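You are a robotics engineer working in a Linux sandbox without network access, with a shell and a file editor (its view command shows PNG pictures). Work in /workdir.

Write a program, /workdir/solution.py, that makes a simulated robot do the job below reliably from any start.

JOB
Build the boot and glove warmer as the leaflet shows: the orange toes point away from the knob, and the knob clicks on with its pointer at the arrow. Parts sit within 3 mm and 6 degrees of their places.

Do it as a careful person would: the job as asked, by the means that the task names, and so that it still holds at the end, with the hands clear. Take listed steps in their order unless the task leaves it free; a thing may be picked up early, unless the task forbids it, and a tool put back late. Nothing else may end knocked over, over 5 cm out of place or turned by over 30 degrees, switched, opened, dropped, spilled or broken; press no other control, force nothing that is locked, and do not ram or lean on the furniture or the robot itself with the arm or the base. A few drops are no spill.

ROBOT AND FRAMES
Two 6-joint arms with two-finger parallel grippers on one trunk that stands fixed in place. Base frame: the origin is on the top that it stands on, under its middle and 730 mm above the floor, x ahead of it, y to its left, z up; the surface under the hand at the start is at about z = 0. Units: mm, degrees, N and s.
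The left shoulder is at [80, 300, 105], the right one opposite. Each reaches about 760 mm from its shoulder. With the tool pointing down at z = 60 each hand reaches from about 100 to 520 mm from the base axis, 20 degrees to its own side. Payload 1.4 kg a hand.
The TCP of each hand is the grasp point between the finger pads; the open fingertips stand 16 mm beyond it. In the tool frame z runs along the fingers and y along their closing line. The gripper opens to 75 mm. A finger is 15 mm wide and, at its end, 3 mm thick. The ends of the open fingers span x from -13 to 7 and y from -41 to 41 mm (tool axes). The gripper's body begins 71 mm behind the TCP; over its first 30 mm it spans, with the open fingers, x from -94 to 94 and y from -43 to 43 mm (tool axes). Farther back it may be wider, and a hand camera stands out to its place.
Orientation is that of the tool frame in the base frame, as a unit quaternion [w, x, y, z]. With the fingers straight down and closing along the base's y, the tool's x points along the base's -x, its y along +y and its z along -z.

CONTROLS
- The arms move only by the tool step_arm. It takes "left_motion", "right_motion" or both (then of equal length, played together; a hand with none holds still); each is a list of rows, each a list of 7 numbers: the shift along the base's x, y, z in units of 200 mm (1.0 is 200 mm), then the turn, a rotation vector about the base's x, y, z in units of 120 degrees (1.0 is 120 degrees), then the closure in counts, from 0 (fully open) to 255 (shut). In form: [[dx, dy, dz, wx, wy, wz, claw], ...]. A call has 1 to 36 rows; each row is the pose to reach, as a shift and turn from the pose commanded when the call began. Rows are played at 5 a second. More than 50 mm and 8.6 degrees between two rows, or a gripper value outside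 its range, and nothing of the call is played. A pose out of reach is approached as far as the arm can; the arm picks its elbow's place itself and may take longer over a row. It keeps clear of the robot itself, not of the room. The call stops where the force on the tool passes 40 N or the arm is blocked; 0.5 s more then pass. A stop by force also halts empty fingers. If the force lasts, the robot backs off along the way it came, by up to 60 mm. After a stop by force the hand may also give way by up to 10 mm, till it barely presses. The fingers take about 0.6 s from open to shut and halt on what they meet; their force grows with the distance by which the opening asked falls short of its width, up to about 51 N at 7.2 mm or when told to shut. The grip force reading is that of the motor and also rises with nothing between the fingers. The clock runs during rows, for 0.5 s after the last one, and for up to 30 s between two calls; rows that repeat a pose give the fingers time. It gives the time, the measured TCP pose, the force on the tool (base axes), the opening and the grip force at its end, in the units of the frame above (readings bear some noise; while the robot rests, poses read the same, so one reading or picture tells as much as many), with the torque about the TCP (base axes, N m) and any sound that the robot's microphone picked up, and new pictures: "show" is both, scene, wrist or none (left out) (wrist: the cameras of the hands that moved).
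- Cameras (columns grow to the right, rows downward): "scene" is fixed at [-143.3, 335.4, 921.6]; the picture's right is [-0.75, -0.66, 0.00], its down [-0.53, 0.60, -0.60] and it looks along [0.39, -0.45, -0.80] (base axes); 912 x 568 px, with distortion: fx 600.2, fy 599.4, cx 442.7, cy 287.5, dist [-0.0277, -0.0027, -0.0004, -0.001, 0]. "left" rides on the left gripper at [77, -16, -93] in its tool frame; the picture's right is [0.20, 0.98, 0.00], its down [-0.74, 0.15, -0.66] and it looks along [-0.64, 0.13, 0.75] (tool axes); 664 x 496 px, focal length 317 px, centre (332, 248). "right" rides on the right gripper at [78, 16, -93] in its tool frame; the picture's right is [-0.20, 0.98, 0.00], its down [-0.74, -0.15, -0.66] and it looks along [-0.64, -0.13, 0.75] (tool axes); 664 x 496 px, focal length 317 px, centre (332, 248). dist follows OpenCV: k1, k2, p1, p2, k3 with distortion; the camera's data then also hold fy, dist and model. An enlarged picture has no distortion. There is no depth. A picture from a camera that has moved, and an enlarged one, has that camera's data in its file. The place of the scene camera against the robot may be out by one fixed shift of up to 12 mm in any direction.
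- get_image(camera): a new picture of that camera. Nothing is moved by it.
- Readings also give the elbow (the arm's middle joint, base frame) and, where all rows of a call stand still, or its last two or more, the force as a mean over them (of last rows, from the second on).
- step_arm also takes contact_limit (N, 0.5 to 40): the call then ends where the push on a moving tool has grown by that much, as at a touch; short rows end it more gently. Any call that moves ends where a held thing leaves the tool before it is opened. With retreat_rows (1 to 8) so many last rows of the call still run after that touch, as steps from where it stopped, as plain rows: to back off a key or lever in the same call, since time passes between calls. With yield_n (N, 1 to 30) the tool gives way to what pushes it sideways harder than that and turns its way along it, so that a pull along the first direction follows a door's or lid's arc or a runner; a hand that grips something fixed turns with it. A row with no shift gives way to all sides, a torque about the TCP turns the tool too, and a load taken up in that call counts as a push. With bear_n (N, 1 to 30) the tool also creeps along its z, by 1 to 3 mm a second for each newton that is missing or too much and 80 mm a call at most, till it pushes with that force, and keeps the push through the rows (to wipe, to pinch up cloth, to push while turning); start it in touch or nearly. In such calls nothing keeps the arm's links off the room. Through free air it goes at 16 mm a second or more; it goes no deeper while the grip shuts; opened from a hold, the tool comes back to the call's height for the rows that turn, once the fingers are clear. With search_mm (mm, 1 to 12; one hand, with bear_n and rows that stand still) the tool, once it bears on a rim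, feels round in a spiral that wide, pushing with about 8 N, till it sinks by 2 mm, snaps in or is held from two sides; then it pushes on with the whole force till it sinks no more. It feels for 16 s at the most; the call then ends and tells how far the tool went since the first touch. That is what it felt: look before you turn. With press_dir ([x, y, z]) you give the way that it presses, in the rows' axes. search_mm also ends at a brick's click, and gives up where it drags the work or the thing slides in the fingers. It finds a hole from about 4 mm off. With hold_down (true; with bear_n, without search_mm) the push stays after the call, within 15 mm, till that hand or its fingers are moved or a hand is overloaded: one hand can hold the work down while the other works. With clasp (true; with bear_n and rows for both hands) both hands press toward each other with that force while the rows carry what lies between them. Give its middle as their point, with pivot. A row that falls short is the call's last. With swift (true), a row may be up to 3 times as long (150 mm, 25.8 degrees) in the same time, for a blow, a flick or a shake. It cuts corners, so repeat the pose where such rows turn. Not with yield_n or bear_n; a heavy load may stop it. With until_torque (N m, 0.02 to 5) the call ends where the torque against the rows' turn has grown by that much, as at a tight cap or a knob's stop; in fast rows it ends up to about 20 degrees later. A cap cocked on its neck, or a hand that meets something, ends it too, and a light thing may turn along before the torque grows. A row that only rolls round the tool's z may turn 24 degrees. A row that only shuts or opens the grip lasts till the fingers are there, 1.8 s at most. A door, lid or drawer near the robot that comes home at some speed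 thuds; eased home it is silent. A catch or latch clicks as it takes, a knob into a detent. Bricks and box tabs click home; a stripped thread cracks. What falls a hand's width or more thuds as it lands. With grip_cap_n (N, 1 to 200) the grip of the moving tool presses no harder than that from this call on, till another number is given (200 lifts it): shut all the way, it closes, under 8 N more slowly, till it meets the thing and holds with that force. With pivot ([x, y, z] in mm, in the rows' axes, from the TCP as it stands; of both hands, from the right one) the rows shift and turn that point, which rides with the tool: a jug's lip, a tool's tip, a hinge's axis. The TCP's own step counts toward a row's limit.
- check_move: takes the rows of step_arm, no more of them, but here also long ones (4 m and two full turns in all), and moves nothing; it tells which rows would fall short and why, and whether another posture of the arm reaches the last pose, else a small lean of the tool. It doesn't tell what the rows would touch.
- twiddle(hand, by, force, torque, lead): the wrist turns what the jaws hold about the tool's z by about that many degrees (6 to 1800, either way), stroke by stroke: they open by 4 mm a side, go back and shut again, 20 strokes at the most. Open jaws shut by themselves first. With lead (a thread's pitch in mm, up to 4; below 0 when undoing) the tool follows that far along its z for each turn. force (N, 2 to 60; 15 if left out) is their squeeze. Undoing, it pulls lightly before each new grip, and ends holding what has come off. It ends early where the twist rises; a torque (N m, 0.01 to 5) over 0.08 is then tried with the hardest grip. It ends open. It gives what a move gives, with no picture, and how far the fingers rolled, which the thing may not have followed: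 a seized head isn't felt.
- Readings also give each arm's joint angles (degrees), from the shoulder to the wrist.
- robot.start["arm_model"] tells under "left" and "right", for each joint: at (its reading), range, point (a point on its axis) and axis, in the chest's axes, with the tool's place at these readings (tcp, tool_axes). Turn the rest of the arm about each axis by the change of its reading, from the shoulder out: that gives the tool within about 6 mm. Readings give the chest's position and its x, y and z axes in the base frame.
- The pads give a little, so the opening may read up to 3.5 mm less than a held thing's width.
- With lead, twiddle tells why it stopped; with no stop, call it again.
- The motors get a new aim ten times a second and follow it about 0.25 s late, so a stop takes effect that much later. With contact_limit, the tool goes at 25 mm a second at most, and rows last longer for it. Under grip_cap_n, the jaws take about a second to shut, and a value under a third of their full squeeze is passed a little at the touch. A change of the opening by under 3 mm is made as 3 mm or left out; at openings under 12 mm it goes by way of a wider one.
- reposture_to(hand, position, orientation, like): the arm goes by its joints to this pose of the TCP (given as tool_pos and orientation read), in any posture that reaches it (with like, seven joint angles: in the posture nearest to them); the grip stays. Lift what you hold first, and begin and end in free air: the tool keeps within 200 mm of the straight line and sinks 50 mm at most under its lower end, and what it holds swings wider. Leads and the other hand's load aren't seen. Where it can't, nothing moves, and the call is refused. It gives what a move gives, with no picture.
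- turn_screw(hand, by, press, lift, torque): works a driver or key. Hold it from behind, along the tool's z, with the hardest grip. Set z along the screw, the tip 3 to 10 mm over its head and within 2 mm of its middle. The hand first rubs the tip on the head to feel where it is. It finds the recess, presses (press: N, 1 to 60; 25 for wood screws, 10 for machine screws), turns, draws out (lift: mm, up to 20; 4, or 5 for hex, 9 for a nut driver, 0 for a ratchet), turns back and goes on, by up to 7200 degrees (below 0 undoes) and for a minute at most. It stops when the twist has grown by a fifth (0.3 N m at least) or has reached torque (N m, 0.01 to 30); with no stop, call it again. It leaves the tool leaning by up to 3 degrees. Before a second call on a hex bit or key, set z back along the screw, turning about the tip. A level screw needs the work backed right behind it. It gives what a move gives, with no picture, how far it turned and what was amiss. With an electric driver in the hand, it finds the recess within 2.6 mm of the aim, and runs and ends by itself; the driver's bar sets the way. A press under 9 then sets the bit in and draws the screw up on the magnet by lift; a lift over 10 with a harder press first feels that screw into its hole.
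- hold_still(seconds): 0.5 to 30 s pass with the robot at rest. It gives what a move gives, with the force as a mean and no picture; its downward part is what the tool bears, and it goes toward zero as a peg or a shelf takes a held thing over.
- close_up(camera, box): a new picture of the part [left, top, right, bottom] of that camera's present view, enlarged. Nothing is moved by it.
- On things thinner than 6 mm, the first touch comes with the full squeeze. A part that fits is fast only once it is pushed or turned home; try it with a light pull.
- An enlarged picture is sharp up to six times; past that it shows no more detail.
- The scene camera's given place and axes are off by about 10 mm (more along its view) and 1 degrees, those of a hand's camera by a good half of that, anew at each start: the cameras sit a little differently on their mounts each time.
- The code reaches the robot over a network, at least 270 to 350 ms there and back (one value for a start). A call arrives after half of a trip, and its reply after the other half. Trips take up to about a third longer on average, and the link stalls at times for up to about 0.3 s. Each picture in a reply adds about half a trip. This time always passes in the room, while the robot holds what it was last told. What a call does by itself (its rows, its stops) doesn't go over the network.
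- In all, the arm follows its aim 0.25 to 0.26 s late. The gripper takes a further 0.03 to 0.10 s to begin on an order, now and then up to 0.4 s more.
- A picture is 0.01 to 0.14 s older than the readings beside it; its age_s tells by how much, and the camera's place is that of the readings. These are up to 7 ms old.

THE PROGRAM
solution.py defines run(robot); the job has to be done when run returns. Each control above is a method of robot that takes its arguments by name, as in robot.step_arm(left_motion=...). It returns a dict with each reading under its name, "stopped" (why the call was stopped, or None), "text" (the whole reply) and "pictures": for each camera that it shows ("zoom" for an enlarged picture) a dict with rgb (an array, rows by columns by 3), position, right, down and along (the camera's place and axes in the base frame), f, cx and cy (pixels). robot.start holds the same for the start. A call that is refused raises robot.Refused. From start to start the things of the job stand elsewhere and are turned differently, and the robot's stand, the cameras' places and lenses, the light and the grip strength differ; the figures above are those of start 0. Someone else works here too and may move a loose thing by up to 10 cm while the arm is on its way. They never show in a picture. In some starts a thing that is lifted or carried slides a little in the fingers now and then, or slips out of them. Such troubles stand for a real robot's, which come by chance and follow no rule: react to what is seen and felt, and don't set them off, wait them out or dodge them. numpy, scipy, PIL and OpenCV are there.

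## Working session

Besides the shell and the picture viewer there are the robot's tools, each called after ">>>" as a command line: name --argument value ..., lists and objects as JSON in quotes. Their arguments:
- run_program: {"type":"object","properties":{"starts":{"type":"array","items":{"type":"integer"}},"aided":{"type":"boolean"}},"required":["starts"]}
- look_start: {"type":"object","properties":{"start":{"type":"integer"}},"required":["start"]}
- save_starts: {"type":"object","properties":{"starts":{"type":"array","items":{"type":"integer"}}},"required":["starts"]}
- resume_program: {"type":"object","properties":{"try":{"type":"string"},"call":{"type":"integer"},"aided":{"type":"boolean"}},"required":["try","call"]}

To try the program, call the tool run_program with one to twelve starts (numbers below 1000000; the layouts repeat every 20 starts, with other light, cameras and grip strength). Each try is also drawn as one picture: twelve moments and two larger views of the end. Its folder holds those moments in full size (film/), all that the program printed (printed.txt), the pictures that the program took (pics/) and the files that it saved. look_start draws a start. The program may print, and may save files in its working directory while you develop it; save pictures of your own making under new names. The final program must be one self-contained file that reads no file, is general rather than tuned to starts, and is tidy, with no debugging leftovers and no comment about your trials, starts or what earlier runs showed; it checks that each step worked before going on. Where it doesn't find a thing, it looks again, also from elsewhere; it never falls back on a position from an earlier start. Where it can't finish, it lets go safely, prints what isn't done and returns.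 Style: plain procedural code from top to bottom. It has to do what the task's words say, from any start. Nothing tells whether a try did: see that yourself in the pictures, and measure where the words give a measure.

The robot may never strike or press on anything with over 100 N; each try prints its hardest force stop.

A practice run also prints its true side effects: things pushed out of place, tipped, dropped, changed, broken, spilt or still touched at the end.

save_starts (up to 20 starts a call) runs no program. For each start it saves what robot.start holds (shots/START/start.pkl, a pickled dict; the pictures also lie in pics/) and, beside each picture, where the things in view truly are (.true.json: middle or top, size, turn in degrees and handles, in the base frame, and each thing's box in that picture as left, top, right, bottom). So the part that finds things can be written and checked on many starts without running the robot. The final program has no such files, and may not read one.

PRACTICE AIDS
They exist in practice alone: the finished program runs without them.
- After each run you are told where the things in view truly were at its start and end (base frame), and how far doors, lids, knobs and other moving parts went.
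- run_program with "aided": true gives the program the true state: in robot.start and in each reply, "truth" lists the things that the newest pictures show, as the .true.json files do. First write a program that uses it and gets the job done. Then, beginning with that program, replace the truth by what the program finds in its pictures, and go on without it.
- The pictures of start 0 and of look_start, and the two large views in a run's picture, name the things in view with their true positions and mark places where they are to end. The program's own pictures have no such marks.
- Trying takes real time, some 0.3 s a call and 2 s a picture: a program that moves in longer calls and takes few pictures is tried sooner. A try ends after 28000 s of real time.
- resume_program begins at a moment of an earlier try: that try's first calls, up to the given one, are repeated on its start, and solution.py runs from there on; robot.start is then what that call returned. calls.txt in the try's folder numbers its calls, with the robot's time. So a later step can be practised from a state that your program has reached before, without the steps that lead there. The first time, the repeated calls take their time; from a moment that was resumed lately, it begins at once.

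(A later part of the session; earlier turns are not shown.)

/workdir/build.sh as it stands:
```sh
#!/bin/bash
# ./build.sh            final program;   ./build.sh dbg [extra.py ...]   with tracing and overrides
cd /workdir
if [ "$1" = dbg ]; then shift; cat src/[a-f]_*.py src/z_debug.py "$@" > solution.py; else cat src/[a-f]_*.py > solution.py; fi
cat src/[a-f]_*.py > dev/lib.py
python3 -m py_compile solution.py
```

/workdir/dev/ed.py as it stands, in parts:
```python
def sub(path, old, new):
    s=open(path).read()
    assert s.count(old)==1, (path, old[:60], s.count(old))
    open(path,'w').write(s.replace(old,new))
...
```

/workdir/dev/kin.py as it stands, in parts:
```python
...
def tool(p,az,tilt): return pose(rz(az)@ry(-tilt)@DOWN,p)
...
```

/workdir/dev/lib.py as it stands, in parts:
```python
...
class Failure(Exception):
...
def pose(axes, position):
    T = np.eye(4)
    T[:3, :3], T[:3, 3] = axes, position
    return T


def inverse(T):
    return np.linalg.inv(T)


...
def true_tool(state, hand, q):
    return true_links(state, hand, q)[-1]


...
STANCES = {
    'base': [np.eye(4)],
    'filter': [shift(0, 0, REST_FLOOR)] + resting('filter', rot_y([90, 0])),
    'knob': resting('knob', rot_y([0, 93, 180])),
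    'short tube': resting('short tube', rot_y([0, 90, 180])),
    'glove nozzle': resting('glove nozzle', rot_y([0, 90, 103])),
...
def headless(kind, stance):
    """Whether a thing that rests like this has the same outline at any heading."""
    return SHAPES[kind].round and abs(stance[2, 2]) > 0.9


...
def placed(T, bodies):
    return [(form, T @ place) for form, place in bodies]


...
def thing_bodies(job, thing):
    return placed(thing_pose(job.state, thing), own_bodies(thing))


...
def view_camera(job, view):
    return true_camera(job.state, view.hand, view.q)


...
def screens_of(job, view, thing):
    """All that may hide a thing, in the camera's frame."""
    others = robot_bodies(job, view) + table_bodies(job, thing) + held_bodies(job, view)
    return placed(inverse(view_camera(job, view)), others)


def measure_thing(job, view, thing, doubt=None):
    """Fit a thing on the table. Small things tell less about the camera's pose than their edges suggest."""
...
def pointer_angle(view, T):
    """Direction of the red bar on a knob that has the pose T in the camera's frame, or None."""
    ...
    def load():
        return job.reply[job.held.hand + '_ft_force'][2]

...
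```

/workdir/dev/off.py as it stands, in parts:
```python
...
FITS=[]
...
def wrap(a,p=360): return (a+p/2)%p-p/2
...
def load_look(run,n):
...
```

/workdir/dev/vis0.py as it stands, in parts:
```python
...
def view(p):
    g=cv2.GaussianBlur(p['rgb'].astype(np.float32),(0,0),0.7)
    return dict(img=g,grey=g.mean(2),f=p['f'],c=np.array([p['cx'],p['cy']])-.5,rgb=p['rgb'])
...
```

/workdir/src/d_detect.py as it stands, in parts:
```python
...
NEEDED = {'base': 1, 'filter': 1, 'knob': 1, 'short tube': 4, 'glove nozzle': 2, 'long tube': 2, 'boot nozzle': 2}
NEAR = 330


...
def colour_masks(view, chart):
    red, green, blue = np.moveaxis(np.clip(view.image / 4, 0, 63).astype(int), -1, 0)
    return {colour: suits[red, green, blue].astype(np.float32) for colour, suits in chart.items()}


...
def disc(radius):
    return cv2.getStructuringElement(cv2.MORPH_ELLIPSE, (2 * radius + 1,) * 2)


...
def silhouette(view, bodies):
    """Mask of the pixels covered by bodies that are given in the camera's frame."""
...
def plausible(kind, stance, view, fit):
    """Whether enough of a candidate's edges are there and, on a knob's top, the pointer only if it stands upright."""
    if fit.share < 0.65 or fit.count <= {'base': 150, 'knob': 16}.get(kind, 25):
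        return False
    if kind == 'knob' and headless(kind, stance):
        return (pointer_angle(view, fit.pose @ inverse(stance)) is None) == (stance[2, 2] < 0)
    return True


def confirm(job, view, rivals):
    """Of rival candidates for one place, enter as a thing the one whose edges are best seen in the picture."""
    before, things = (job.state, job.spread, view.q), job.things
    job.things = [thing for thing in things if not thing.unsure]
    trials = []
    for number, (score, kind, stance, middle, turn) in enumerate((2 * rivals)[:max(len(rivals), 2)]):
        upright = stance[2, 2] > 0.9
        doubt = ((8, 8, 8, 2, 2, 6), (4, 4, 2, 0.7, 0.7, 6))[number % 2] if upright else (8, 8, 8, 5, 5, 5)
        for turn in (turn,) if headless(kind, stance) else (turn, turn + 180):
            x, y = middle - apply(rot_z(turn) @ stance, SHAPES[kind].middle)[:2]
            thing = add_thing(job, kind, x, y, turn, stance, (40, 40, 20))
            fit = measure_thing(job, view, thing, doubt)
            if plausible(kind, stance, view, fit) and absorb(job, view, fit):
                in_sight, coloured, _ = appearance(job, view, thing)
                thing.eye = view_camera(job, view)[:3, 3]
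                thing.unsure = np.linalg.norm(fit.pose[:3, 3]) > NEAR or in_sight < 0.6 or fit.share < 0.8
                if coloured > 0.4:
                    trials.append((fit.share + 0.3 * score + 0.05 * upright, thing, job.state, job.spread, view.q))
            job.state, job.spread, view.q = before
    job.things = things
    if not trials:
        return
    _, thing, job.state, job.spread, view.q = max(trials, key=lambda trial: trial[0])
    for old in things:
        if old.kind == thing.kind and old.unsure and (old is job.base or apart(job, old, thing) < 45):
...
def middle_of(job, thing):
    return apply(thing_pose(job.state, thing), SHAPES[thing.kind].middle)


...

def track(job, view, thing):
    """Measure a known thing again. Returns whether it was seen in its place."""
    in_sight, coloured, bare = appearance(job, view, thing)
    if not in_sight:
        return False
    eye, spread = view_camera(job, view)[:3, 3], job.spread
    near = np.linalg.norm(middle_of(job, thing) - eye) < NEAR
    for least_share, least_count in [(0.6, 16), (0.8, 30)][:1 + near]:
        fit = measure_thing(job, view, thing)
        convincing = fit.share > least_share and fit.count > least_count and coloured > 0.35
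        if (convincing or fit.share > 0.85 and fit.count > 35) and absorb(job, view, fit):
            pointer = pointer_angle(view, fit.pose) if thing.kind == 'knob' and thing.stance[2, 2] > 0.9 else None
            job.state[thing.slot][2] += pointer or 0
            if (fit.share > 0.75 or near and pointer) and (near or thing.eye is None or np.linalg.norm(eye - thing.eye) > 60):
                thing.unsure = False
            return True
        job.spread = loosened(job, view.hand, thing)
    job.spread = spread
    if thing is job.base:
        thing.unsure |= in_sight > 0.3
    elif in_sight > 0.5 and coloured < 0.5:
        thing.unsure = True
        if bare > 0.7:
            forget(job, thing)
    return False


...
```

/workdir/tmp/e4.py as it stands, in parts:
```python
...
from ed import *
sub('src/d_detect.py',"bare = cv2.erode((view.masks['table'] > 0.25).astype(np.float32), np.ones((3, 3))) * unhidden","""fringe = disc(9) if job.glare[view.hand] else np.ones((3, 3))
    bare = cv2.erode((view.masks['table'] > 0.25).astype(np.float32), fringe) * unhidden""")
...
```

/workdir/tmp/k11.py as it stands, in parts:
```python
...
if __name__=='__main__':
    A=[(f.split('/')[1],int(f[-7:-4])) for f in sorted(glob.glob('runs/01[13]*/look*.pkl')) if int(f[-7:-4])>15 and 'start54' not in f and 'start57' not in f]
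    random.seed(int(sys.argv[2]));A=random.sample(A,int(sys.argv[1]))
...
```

View /workdir/tmp/b.png

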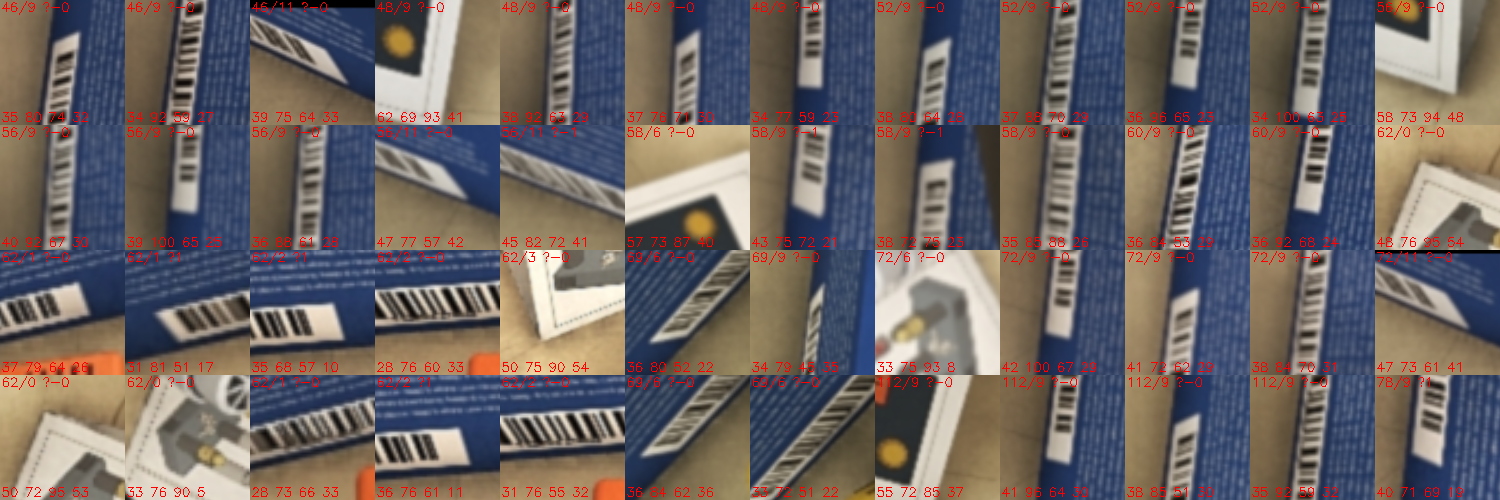

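```bash
cd /workdir && export OMP_NUM_THREADS=1; python3 - <<'E'
import sys;sys.path.insert(0,'dev')
from ed import *
sub('src/d_detect.py','''def confirm(job, view, rivals):''','''def amid_table(job, view, thing):
    """Whether the picture shows mostly table round a thing, unlike round print on a box or the leaflet."""
    own = silhouette(view, placed(inverse(view_camera(job, view)), thing_bodies(job, thing)))
    known = cv2.dilate(own | silhouette(view, screens_of(job, view, thing)), disc(3))
    rim = view.masks['table'][cv2.dilate(own, disc(8)) > known]
    return rim.sum() > 0.6 * len(rim)


def confirm(job, view, rivals):''')
sub('src/d_detect.py',"if coloured > 0.4:","if coloured > 0.4 and (kind != 'knob' or amid_table(job, view, thing)):")
sub('src/d_detect.py','''            pointer = pointer_angle(view, fit.pose) if thing.kind == 'knob' and thing.stance[2, 2] > 0.9 else None
            job.state[thing.slot][2] += pointer or 0
''','''            level_knob = thing.kind == 'knob' and headless('knob', thing.stance)
            pointer = pointer_angle(view, fit.pose @ inverse(thing.stance)) if level_knob else None
            if pointer is not None:
                job.state[thing.slot][2] += pointer
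                thing.stance = STANCES['knob'][0] if thing.stance[2, 2] < 0 else thing.stance
''')
E
./build.sh dbg; python3 tmp/k24.py knob 1 2; cp tmp/b.png tmp/c.png; timeout 380 python3 tmp/k24.py filter 1 3
```

```text
28 runs; true 76 wrong stance 5 false 1 false sure 0
score true [0.56, 0.62, 0.73, 0.82] false [0.5, 0.5, 0.5]
share true [0.68, 0.73, 0.81, 0.9] false [0.82, 0.82, 0.82]
col true [0.67, 0.69, 0.79, 0.88] false [0.43, 0.43, 0.43]
rim true [0.72, 0.87, 0.96, 0.98] false [0.62, 0.62, 0.62]
19 runs; true 96 wrong stance 5 false 68 false sure 0
score true [0.37, 0.4, 0.43, 0.57] false [0.47, 0.6, 0.64]
share true [0.72, 0.74, 0.8, 0.97] false [0.74, 0.81, 0.94]
col true [0.65, 0.66, 0.76, 0.85] false [0.91, 0.96, 0.97]
rim true [0.14, 0.19, 0.34, 0.67] false [0.46, 0.63, 0.79]
```

View /workdir/tmp/b.png

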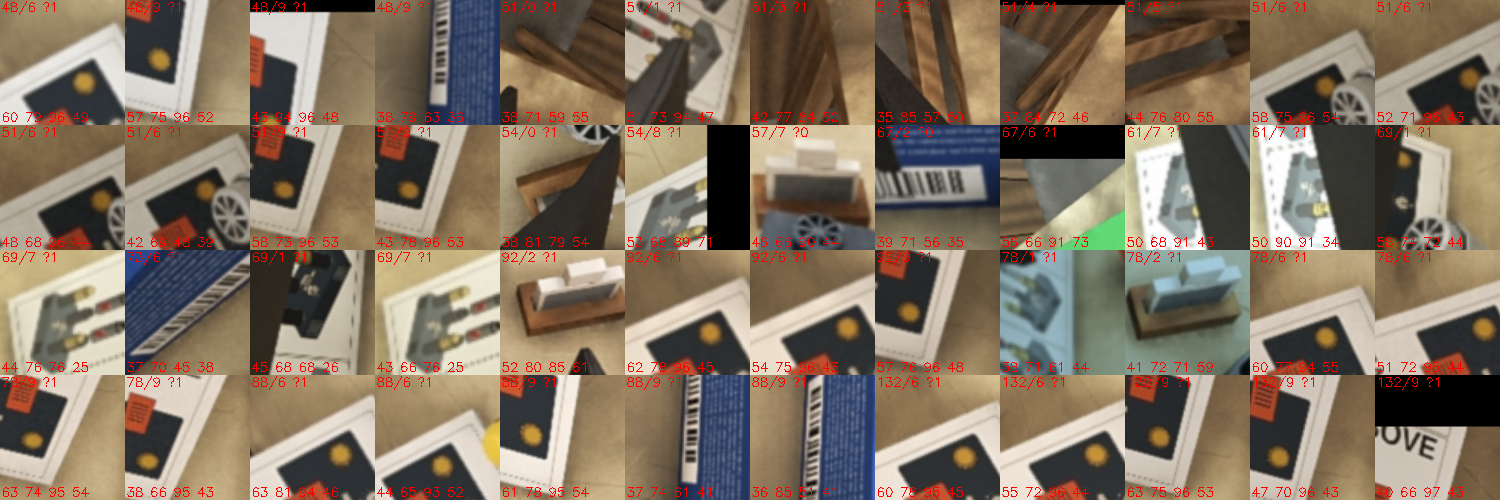

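```bash
cd /workdir && export OMP_NUM_THREADS=1; python3 - <<'E'
import pickle,numpy as np
O=pickle.load(open('/tmp/k21_all.pkl','rb'))+pickle.load(open('/tmp/k21_m5.pkl','rb'))
for k in ('filter','boot nozzle','short tube','long tube','glove nozzle'):
    R=sorted([o for o in O if o[1]==k and o[6]<8],key=lambda o:o[5]);print(k,len(R),' '.join('%s:%.2f/%d'%(o[0][9:],o[5],o[8]) for o in R[:10]))
F=[o for o in pickle.load(open('/tmp/k24.pkl','rb')) if not o['true']];print(np.sort([o['share'] for o in F])[::-1][:14].round(2))
E
cp tmp/b.png tmp/f.png; timeout 540 python3 tmp/k24.py "long tube" 0 3
```

```text
filter 153 63:0.84/483 131:0.84/347 77:0.87/362 48:0.88/369 89:0.89/420 76:0.89/367 57:0.89/351 76:0.89/377 88:0.90/408 88:0.90/361
boot nozzle 308 2027:0.93/539 47:0.94/534 120:0.94/416 89:0.94/387 2027:0.95/497 2034:0.96/427 2041:0.96/377 51:0.96/422 89:0.96/387 57:0.96/371
short tube 617 135:0.73/472 55:0.74/476 57:0.79/459 53:0.81/384 62:0.81/448 57:0.81/416 62:0.81/449 89:0.82/468 125:0.83/493 89:0.83/604
long tube 256 133:0.70/311 83:0.76/441 2048:0.78/465 53:0.78/302 2027:0.78/374 2039:0.80/445 69:0.80/389 125:0.81/337 2048:0.81/513 48:0.81/342
glove nozzle 273 63:0.76/424 59:0.77/464 58:0.78/415 67:0.79/363 50:0.79/337 2039:0.79/437 131:0.79/382 2027:0.80/446 2048:0.81/381 132:0.81/320
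[0.94 0.91 0.9  0.86 0.85 0.85 0.82 0.81 0.81 0.79 0.79 0.78 0.78 0.78]
19 runs; true 133 wrong stance 12 false 69 false sure 0
score true [0.51, 0.53, 0.56, 0.73] false [0.64, 0.75, 0.83]
share true [0.68, 0.72, 0.8, 0.89] false [0.73, 0.86, 0.97]
col true [0.53, 0.64, 0.74, 0.88] false [0.9, 0.97, 0.99]
rim true [0.46, 0.52, 0.64, 0.95] false [0.67, 0.87, 0.99]
```

View /workdir/tmp/b.png

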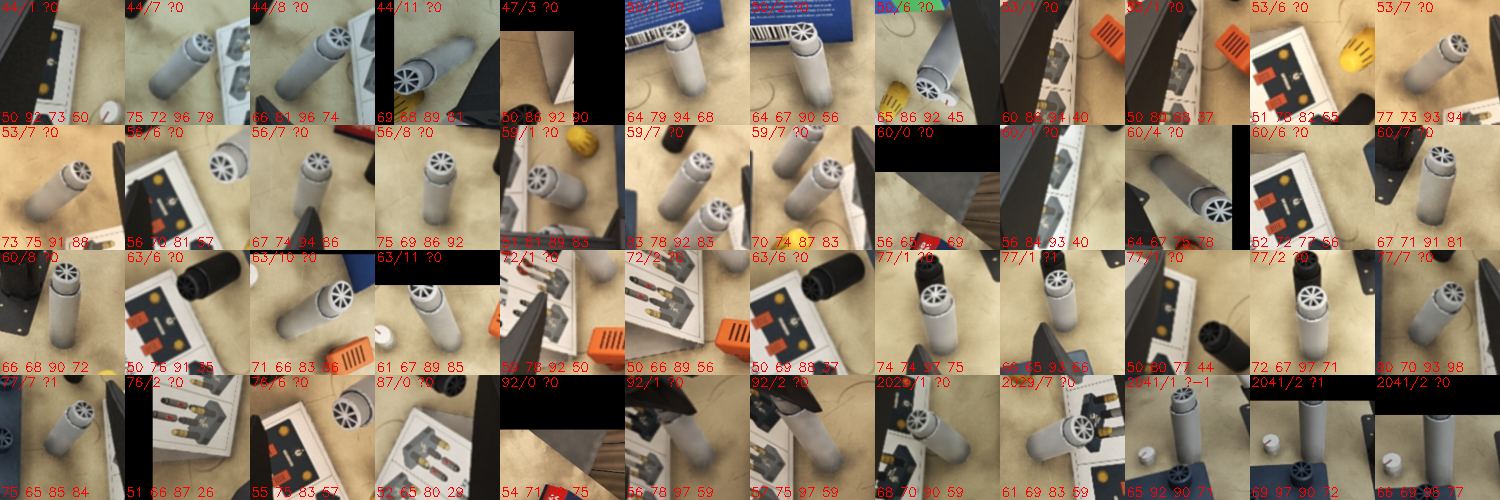

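```bash
cd /workdir && export OMP_NUM_THREADS=1; python3 - <<'E'
import sys;sys.path.insert(0,'dev')
from ed import *
sub('src/d_detect.py','''    rim = view.masks['table'][cv2.dilate(own, disc(8)) > known]
    return rim.sum() > 0.6 * len(rim)
''','''    rim = cv2.dilate(own, disc(8)) > known
    return np.sum(sum(view.masks[colour][rim] for colour in ('table', 'yellow', 'orange')) > 0.25) > 0.62 * rim.sum()


def beyond_doubt(job, view, thing, fit):
    least = max(LEAST_SHARE[thing.kind], 0.75)
    return fit.share > 0.9 or fit.share > least and (thing.kind == 'base' or amid_table(job, view, thing))
''')
sub('src/d_detect.py',"NEAR = 330\n","""# The share of a thing's edges that a picture has to show.
LEAST_SHARE = {**dict.fromkeys(NEEDED, 0.65), 'filter': 0.82, 'boot nozzle': 0.75}
NEAR = 330
""")
sub('src/d_detect.py',"if fit.share < 0.65 or","if fit.share < LEAST_SHARE[kind] or")
sub('src/d_detect.py','''                thing.unsure = np.linalg.norm(fit.pose[:3, 3]) > NEAR or in_sight < 0.6 or fit.share < 0.8
''','''                well_seen = np.linalg.norm(fit.pose[:3, 3]) < NEAR and in_sight > 0.6 and fit.share > 0.8
                thing.unsure = not (well_seen and beyond_doubt(job, view, thing, fit))
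''')
sub('src/d_detect.py','''            if (fit.share > 0.75 or near and pointer) and (near or thing.eye is None or np.linalg.norm(eye - thing.eye) > 60):
                thing.unsure = False
''','''            if thing.unsure and (near or thing.eye is None or np.linalg.norm(eye - thing.eye) > 60):
                thing.unsure = not (near and pointer is not None or beyond_doubt(job, view, thing, fit))
''')
E
./build.sh dbg; time timeout 575 python3 tmp/k4.py 019 020 021 027 | cut -c1-150 | sed 's/_start/ /' | paste - -
```

```text
019 62 err 5.9 chi 5.0  unsure 1	019 63 err 2.0 chi 6.0 MISS[long tube [ 367. -127.]] MISS[boot nozzle [ 26.8 -92.9]] unsure 0
019 69 err 11.8 chi 157.0  unsure 2	019 74 err 13.5 chi 18.0  unsure 0
019 77 err 4.2 chi 6.0  unsure 1	019 92 err 1.7 chi 3.0 MISS[long tube [ 433. -281.]] unsure 0
020 112 err 2.9 chi 11.0 MISS[long tube [ 433. -281.]] unsure 0	020 76 err 22.7 chi 9.0  unsure 0
020 78 err 8.8 chi 11.0  unsure 0	020 83 err 2.6 chi 7.0  unsure 2
020 87 err 7.1 chi 7.0  unsure 1	020 88 err 10.8 chi 8.0  unsure 2
020 89 err 0.0 chi 0.0  unsure 3	020 92 err 4.4 chi 14.0 MISS[long tube [ 433. -281.]] unsure 1
021 132 err 2.2 chi 7.0 MISS[long tube [ 433. -281.]] unsure 1	021 2027 err 4.9 chi 40.0  unsure 2
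021 2029 err 7.8 chi 13.0  unsure 2	021 2034 err 15.1 chi 19.0  unsure 1
021 2039 err 10.3 chi 20.0  unsure 1	021 2041 err 11.5 chi 11.0  unsure 1
021 2048 err 11.1 chi 15.0  unsure 3	021 89 err 0.0 chi 0.0  unsure 2
027 120 err 3.0 chi 26.0  unsure 1	027 123 err 3.0 chi 9.0  unsure 1
027 125 err 7.7 chi 6.0  unsure 1	027 126 err 7.4 chi 10.0  unsure 1
027 130 err 5.2 chi 8.0  unsure 0	027 131 err 11.3 chi 10.0  unsure 1
027 133 err 5.7 chi 13.0  unsure 0	027 135 err 0.0 chi 0.0  unsure 1
err [ 2.1  7.8 22.7] chi [  4.8  13.1 156.7]	
real	7m14.569s
user	13m52.123s
sys	0m5.837s
```

```bash
cd /workdir && export OMP_NUM_THREADS=1; sed -i "s#runs/01\[13\]\*/look#runs/0[12][0179]*/look#; s#and 'start54' not in f#and 'runs/010' not in f and 'runs/017' not in f and 'start54' not in f#" tmp/k11.py; time timeout 575 python3 tmp/k11.py 260 5
```

```text
base {'hit': 0, 'miss': 0, 'false': 0, 'false?': 0}
filter {'hit': 2, 'miss': 1, 'false': 0, 'false?': 4}
knob {'hit': 15, 'miss': 3, 'false': 0, 'false?': 2}
short tube {'hit': 48, 'miss': 13, 'false': 0, 'false?': 1}
glove nozzle {'hit': 30, 'miss': 8, 'false': 0, 'false?': 3}
long tube {'hit': 20, 'miss': 18, 'false': 0, 'false?': 19}
boot nozzle {'hit': 59, 'miss': 24, 'false': 1, 'false?': 1}
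real	9m11.004s
user	17m42.219s
sys	0m9.961s
```

View /workdir/tmp/b.png

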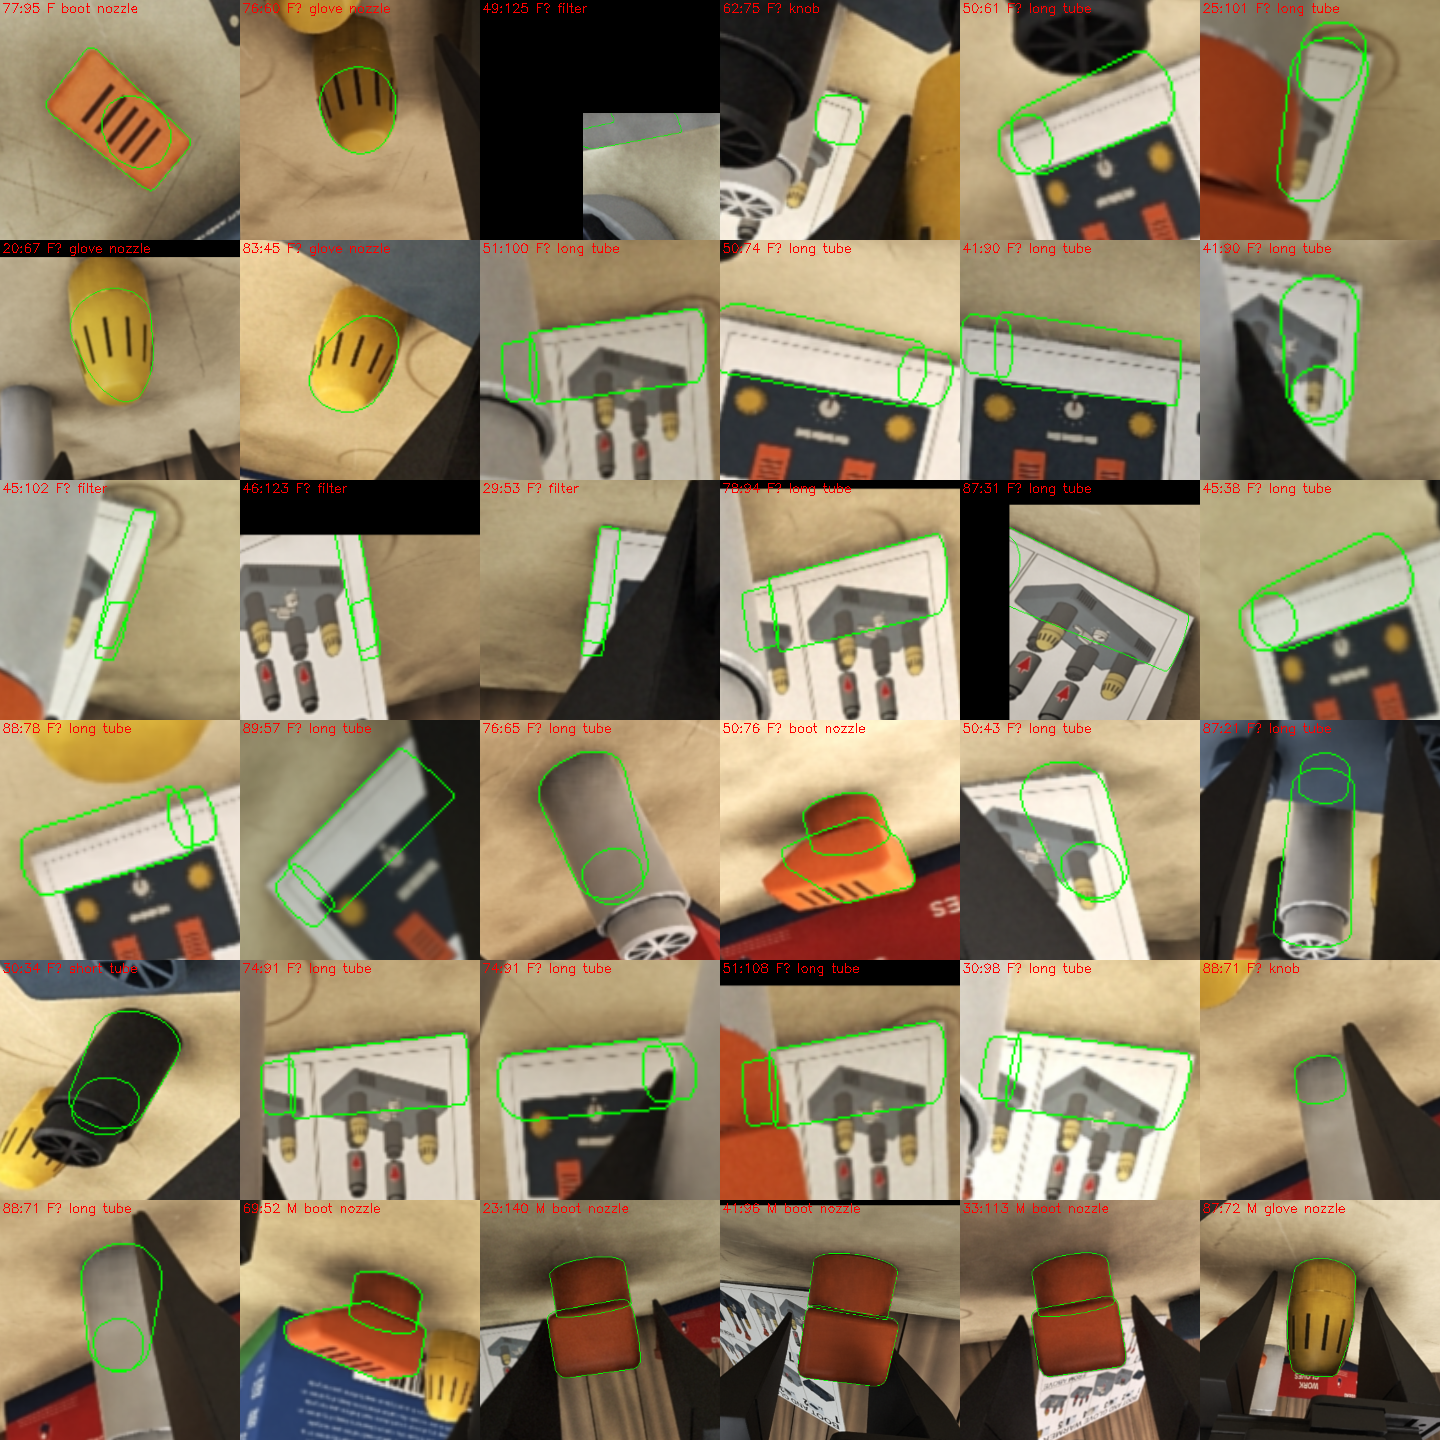

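```bash
cd /workdir && export OMP_NUM_THREADS=1; cat > tmp/k25.py <<'E'
# a boot entered end for end: what does track() make of it in the looks before a grasp?
import sys;sys.path.insert(0,'dev')
from off import *
import glob,os
R=[]
for r in sorted(glob.glob('runs/027*')+glob.glob('runs/021*')+glob.glob('runs/019*')):
    for f in sorted(glob.glob(r+'/look*.pkl'))[60:]:
        D=pickle.load(open(f,'rb'))
        if D['job']['held'] is not None or not any(t.kind=='boot nozzle' for t in D['job']['things']) or D['job']['done'].count('long tube')<2: continue
        job,v=load_look(os.path.basename(r),int(f[-7:-4]));tool=true_tool(job.state,v.hand,v.q)[:3,3]
        for t in job.things:
            if t.kind=='boot nozzle' and np.linalg.norm((middle_of(job,t)-tool)[:2])<45 and tool[2]<130:
                v.masks=colour_masks(v,job.charts[v.hand]);S=job.state.copy(),job.spread,v.q;h=job.state[t.slot][2]
                FITS.clear();a=lib.track(job,v,t);s0=FITS[0].share if FITS else 0;a=a and abs(wrap(job.state[t.slot][2]-h))<10
                job.state,job.spread,v.q=S[0].copy(),S[1],S[2]
                job.state[t.slot]=*(2*middle_of(job,t)[:2]-job.state[t.slot][:2]+2*np.array([np.cos(np.radians(h)),np.sin(np.radians(h))])),h+180
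                FITS.clear();b=lib.track(job,v,t);R.append((s0,a,FITS[0].share if FITS else 0,b,abs(wrap(job.state[t.slot][2]-h))<10));break
R=np.array(R,float);print(len(R),'true share',np.percentile(R[:,0],[0,5,25,50]).round(2).tolist(),'ok',R[:,1].mean().round(2),'reversed share',np.percentile(R[:,2],[5,50,95,100]).round(2).tolist(),'accepted reversed',(R[:,3]*(1-R[:,4])).mean().round(2),'put right',(R[:,3]*R[:,4]).mean().round(2))
E
python3 tmp/k25.py; python3 - <<'E'
import sys;sys.path.insert(0,'dev')
from ed import *
sub('src/d_detect.py','''def track(job, view, thing):''','''def measure_either_way(job, view, thing):
    """Fit a part as it is entered and, if that fits poorly, end for end: from straight above both look alike."""
    fit, state = measure_thing(job, view, thing), job.state
    if not fit.count or fit.share > 0.88 or thing.kind == 'base' or headless(thing.kind, thing.stance):
        return fit
    job.state = state.copy()
    job.state[thing.slot] = *(2 * middle_of(job, thing) - state[thing.slot])[:2], state[thing.slot][2] + 180
    other = measure_thing(job, view, thing)
    if other.share > max(fit.share + 0.12, 0.85) and other.count > 60:
        return other
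    job.state = state
    return fit


def track(job, view, thing):''')
sub('src/d_detect.py','''        fit = measure_thing(job, view, thing)
        convincing''','''        fit = measure_either_way(job, view, thing)
        convincing''')
E
./build.sh dbg; python3 tmp/k25.py
```

```text
Traceback (most recent call last):
  File "/workdir/tmp/k25.py", line 17, in <module>
    FITS.clear();b=lib.track(job,v,t);R.append((s0,a,FITS[0].share if FITS else 0,b,abs(wrap(job.state[t.slot][2]-h))<10));break
                   ~~~~~~~~~^^^^^^^^^
  File "/workdir/dev/lib.py", line 1112, in track
    forget(job, thing)
    ~~~~~~^^^^^^^^^^^^
  File "/workdir/dev/lib.py", line 1118, in forget
    job.things.remove(thing)
    ~~~~~~~~~~~~~~~~~^^^^^^^
ValueError: list.remove(x): x not in list
Traceback (most recent call last):
  File "/workdir/tmp/k25.py", line 17, in <module>
    FITS.clear();b=lib.track(job,v,t);R.append((s0,a,FITS[0].share if FITS else 0,b,abs(wrap(job.state[t.slot][2]-h))<10));break
                   ~~~~~~~~~^^^^^^^^^
  File "/workdir/dev/lib.py", line 1126, in track
    forget(job, thing)
    ~~~~~~^^^^^^^^^^^^
  File "/workdir/dev/lib.py", line 1132, in forget
    job.things.remove(thing)
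    ~~~~~~~~~~~~~~~~~^^^^^^^
ValueError: list.remove(x): x not in list
```

```bash
cd /workdir && export OMP_NUM_THREADS=1; sed -i 's/^                job.state,job.spread,v.q=S\[0\].copy(),S\[1\],S\[2\]/                if t not in job.things: break\n&/' tmp/k25.py; sed 's/^R=\[\]/R=[];lib.measure_either_way=lib.measure_thing/' tmp/k25.py > tmp/k25b.py; python3 tmp/k25b.py & python3 tmp/k25.py | sed 's/^/new /'; wait
```

```text
new 232 true share [0.39, 0.83, 0.96, 0.98] ok 0.98 reversed share [0.32, 0.45, 0.59, 0.99] accepted reversed 0.02 put right 0.94
232 true share [0.39, 0.83, 0.96, 0.98] ok 0.98 reversed share [0.32, 0.45, 0.59, 0.99] accepted reversed 0.05 put right 0.0
```

```bash
cd /workdir; grep -n "truth" solution.py | cut -c1-160; pgrep -fa python | cut -c1-120; df -h /workdir | tail -1; du -sh runs
```

```text
2019:DBG = SimpleNamespace(n=0, job=None, looks=0, truth=[], log=open('trace.txt', 'w'), fits=[], calls=open('calls.pkl', 'wb'), zoom=False, resume=None, t0=tim
2040:            if 'truth' in r and r.get('pictures'):
2041:                DBG.truth = r['truth']
2047:                extra = [l for l in r['text'].split('\n') if not l.startswith(('left_', 'right_', 'chest', 't:', 'truth', 'stopped')) and 'joints allow' no
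2070:def truth_of(kind, T):
2072:    o = [(np.linalg.norm(c - t['centre']), i) for i, t in enumerate(DBG.truth) if _KIND.get(t['name'], t['name']) == kind]
2075:    t = DBG.truth[min(o)[1]]
2110:        say('   held slip', to_twist(job.held.pose @ inverse(job.held.unslipped)), 'in base', B[:3, 3], 'axis', np.degrees(B[:2, 2]), 'head %.1f' % heading
2111:    if DBG.truth and job.base:
2112:        say('   base', job.state[job.base.slot], truth_of('base', thing_pose(job.state, job.base)))
2139:    say('SEATED', kind, None if e is None else to_twist(e), '%.2f/%d' % (DBG.fits[-1].share, DBG.fits[-1].count), truth_of(kind, thing_pose(job.state, job.
/dev/vda        252G  9.6G   72G  12% /
7.5G	runs
```

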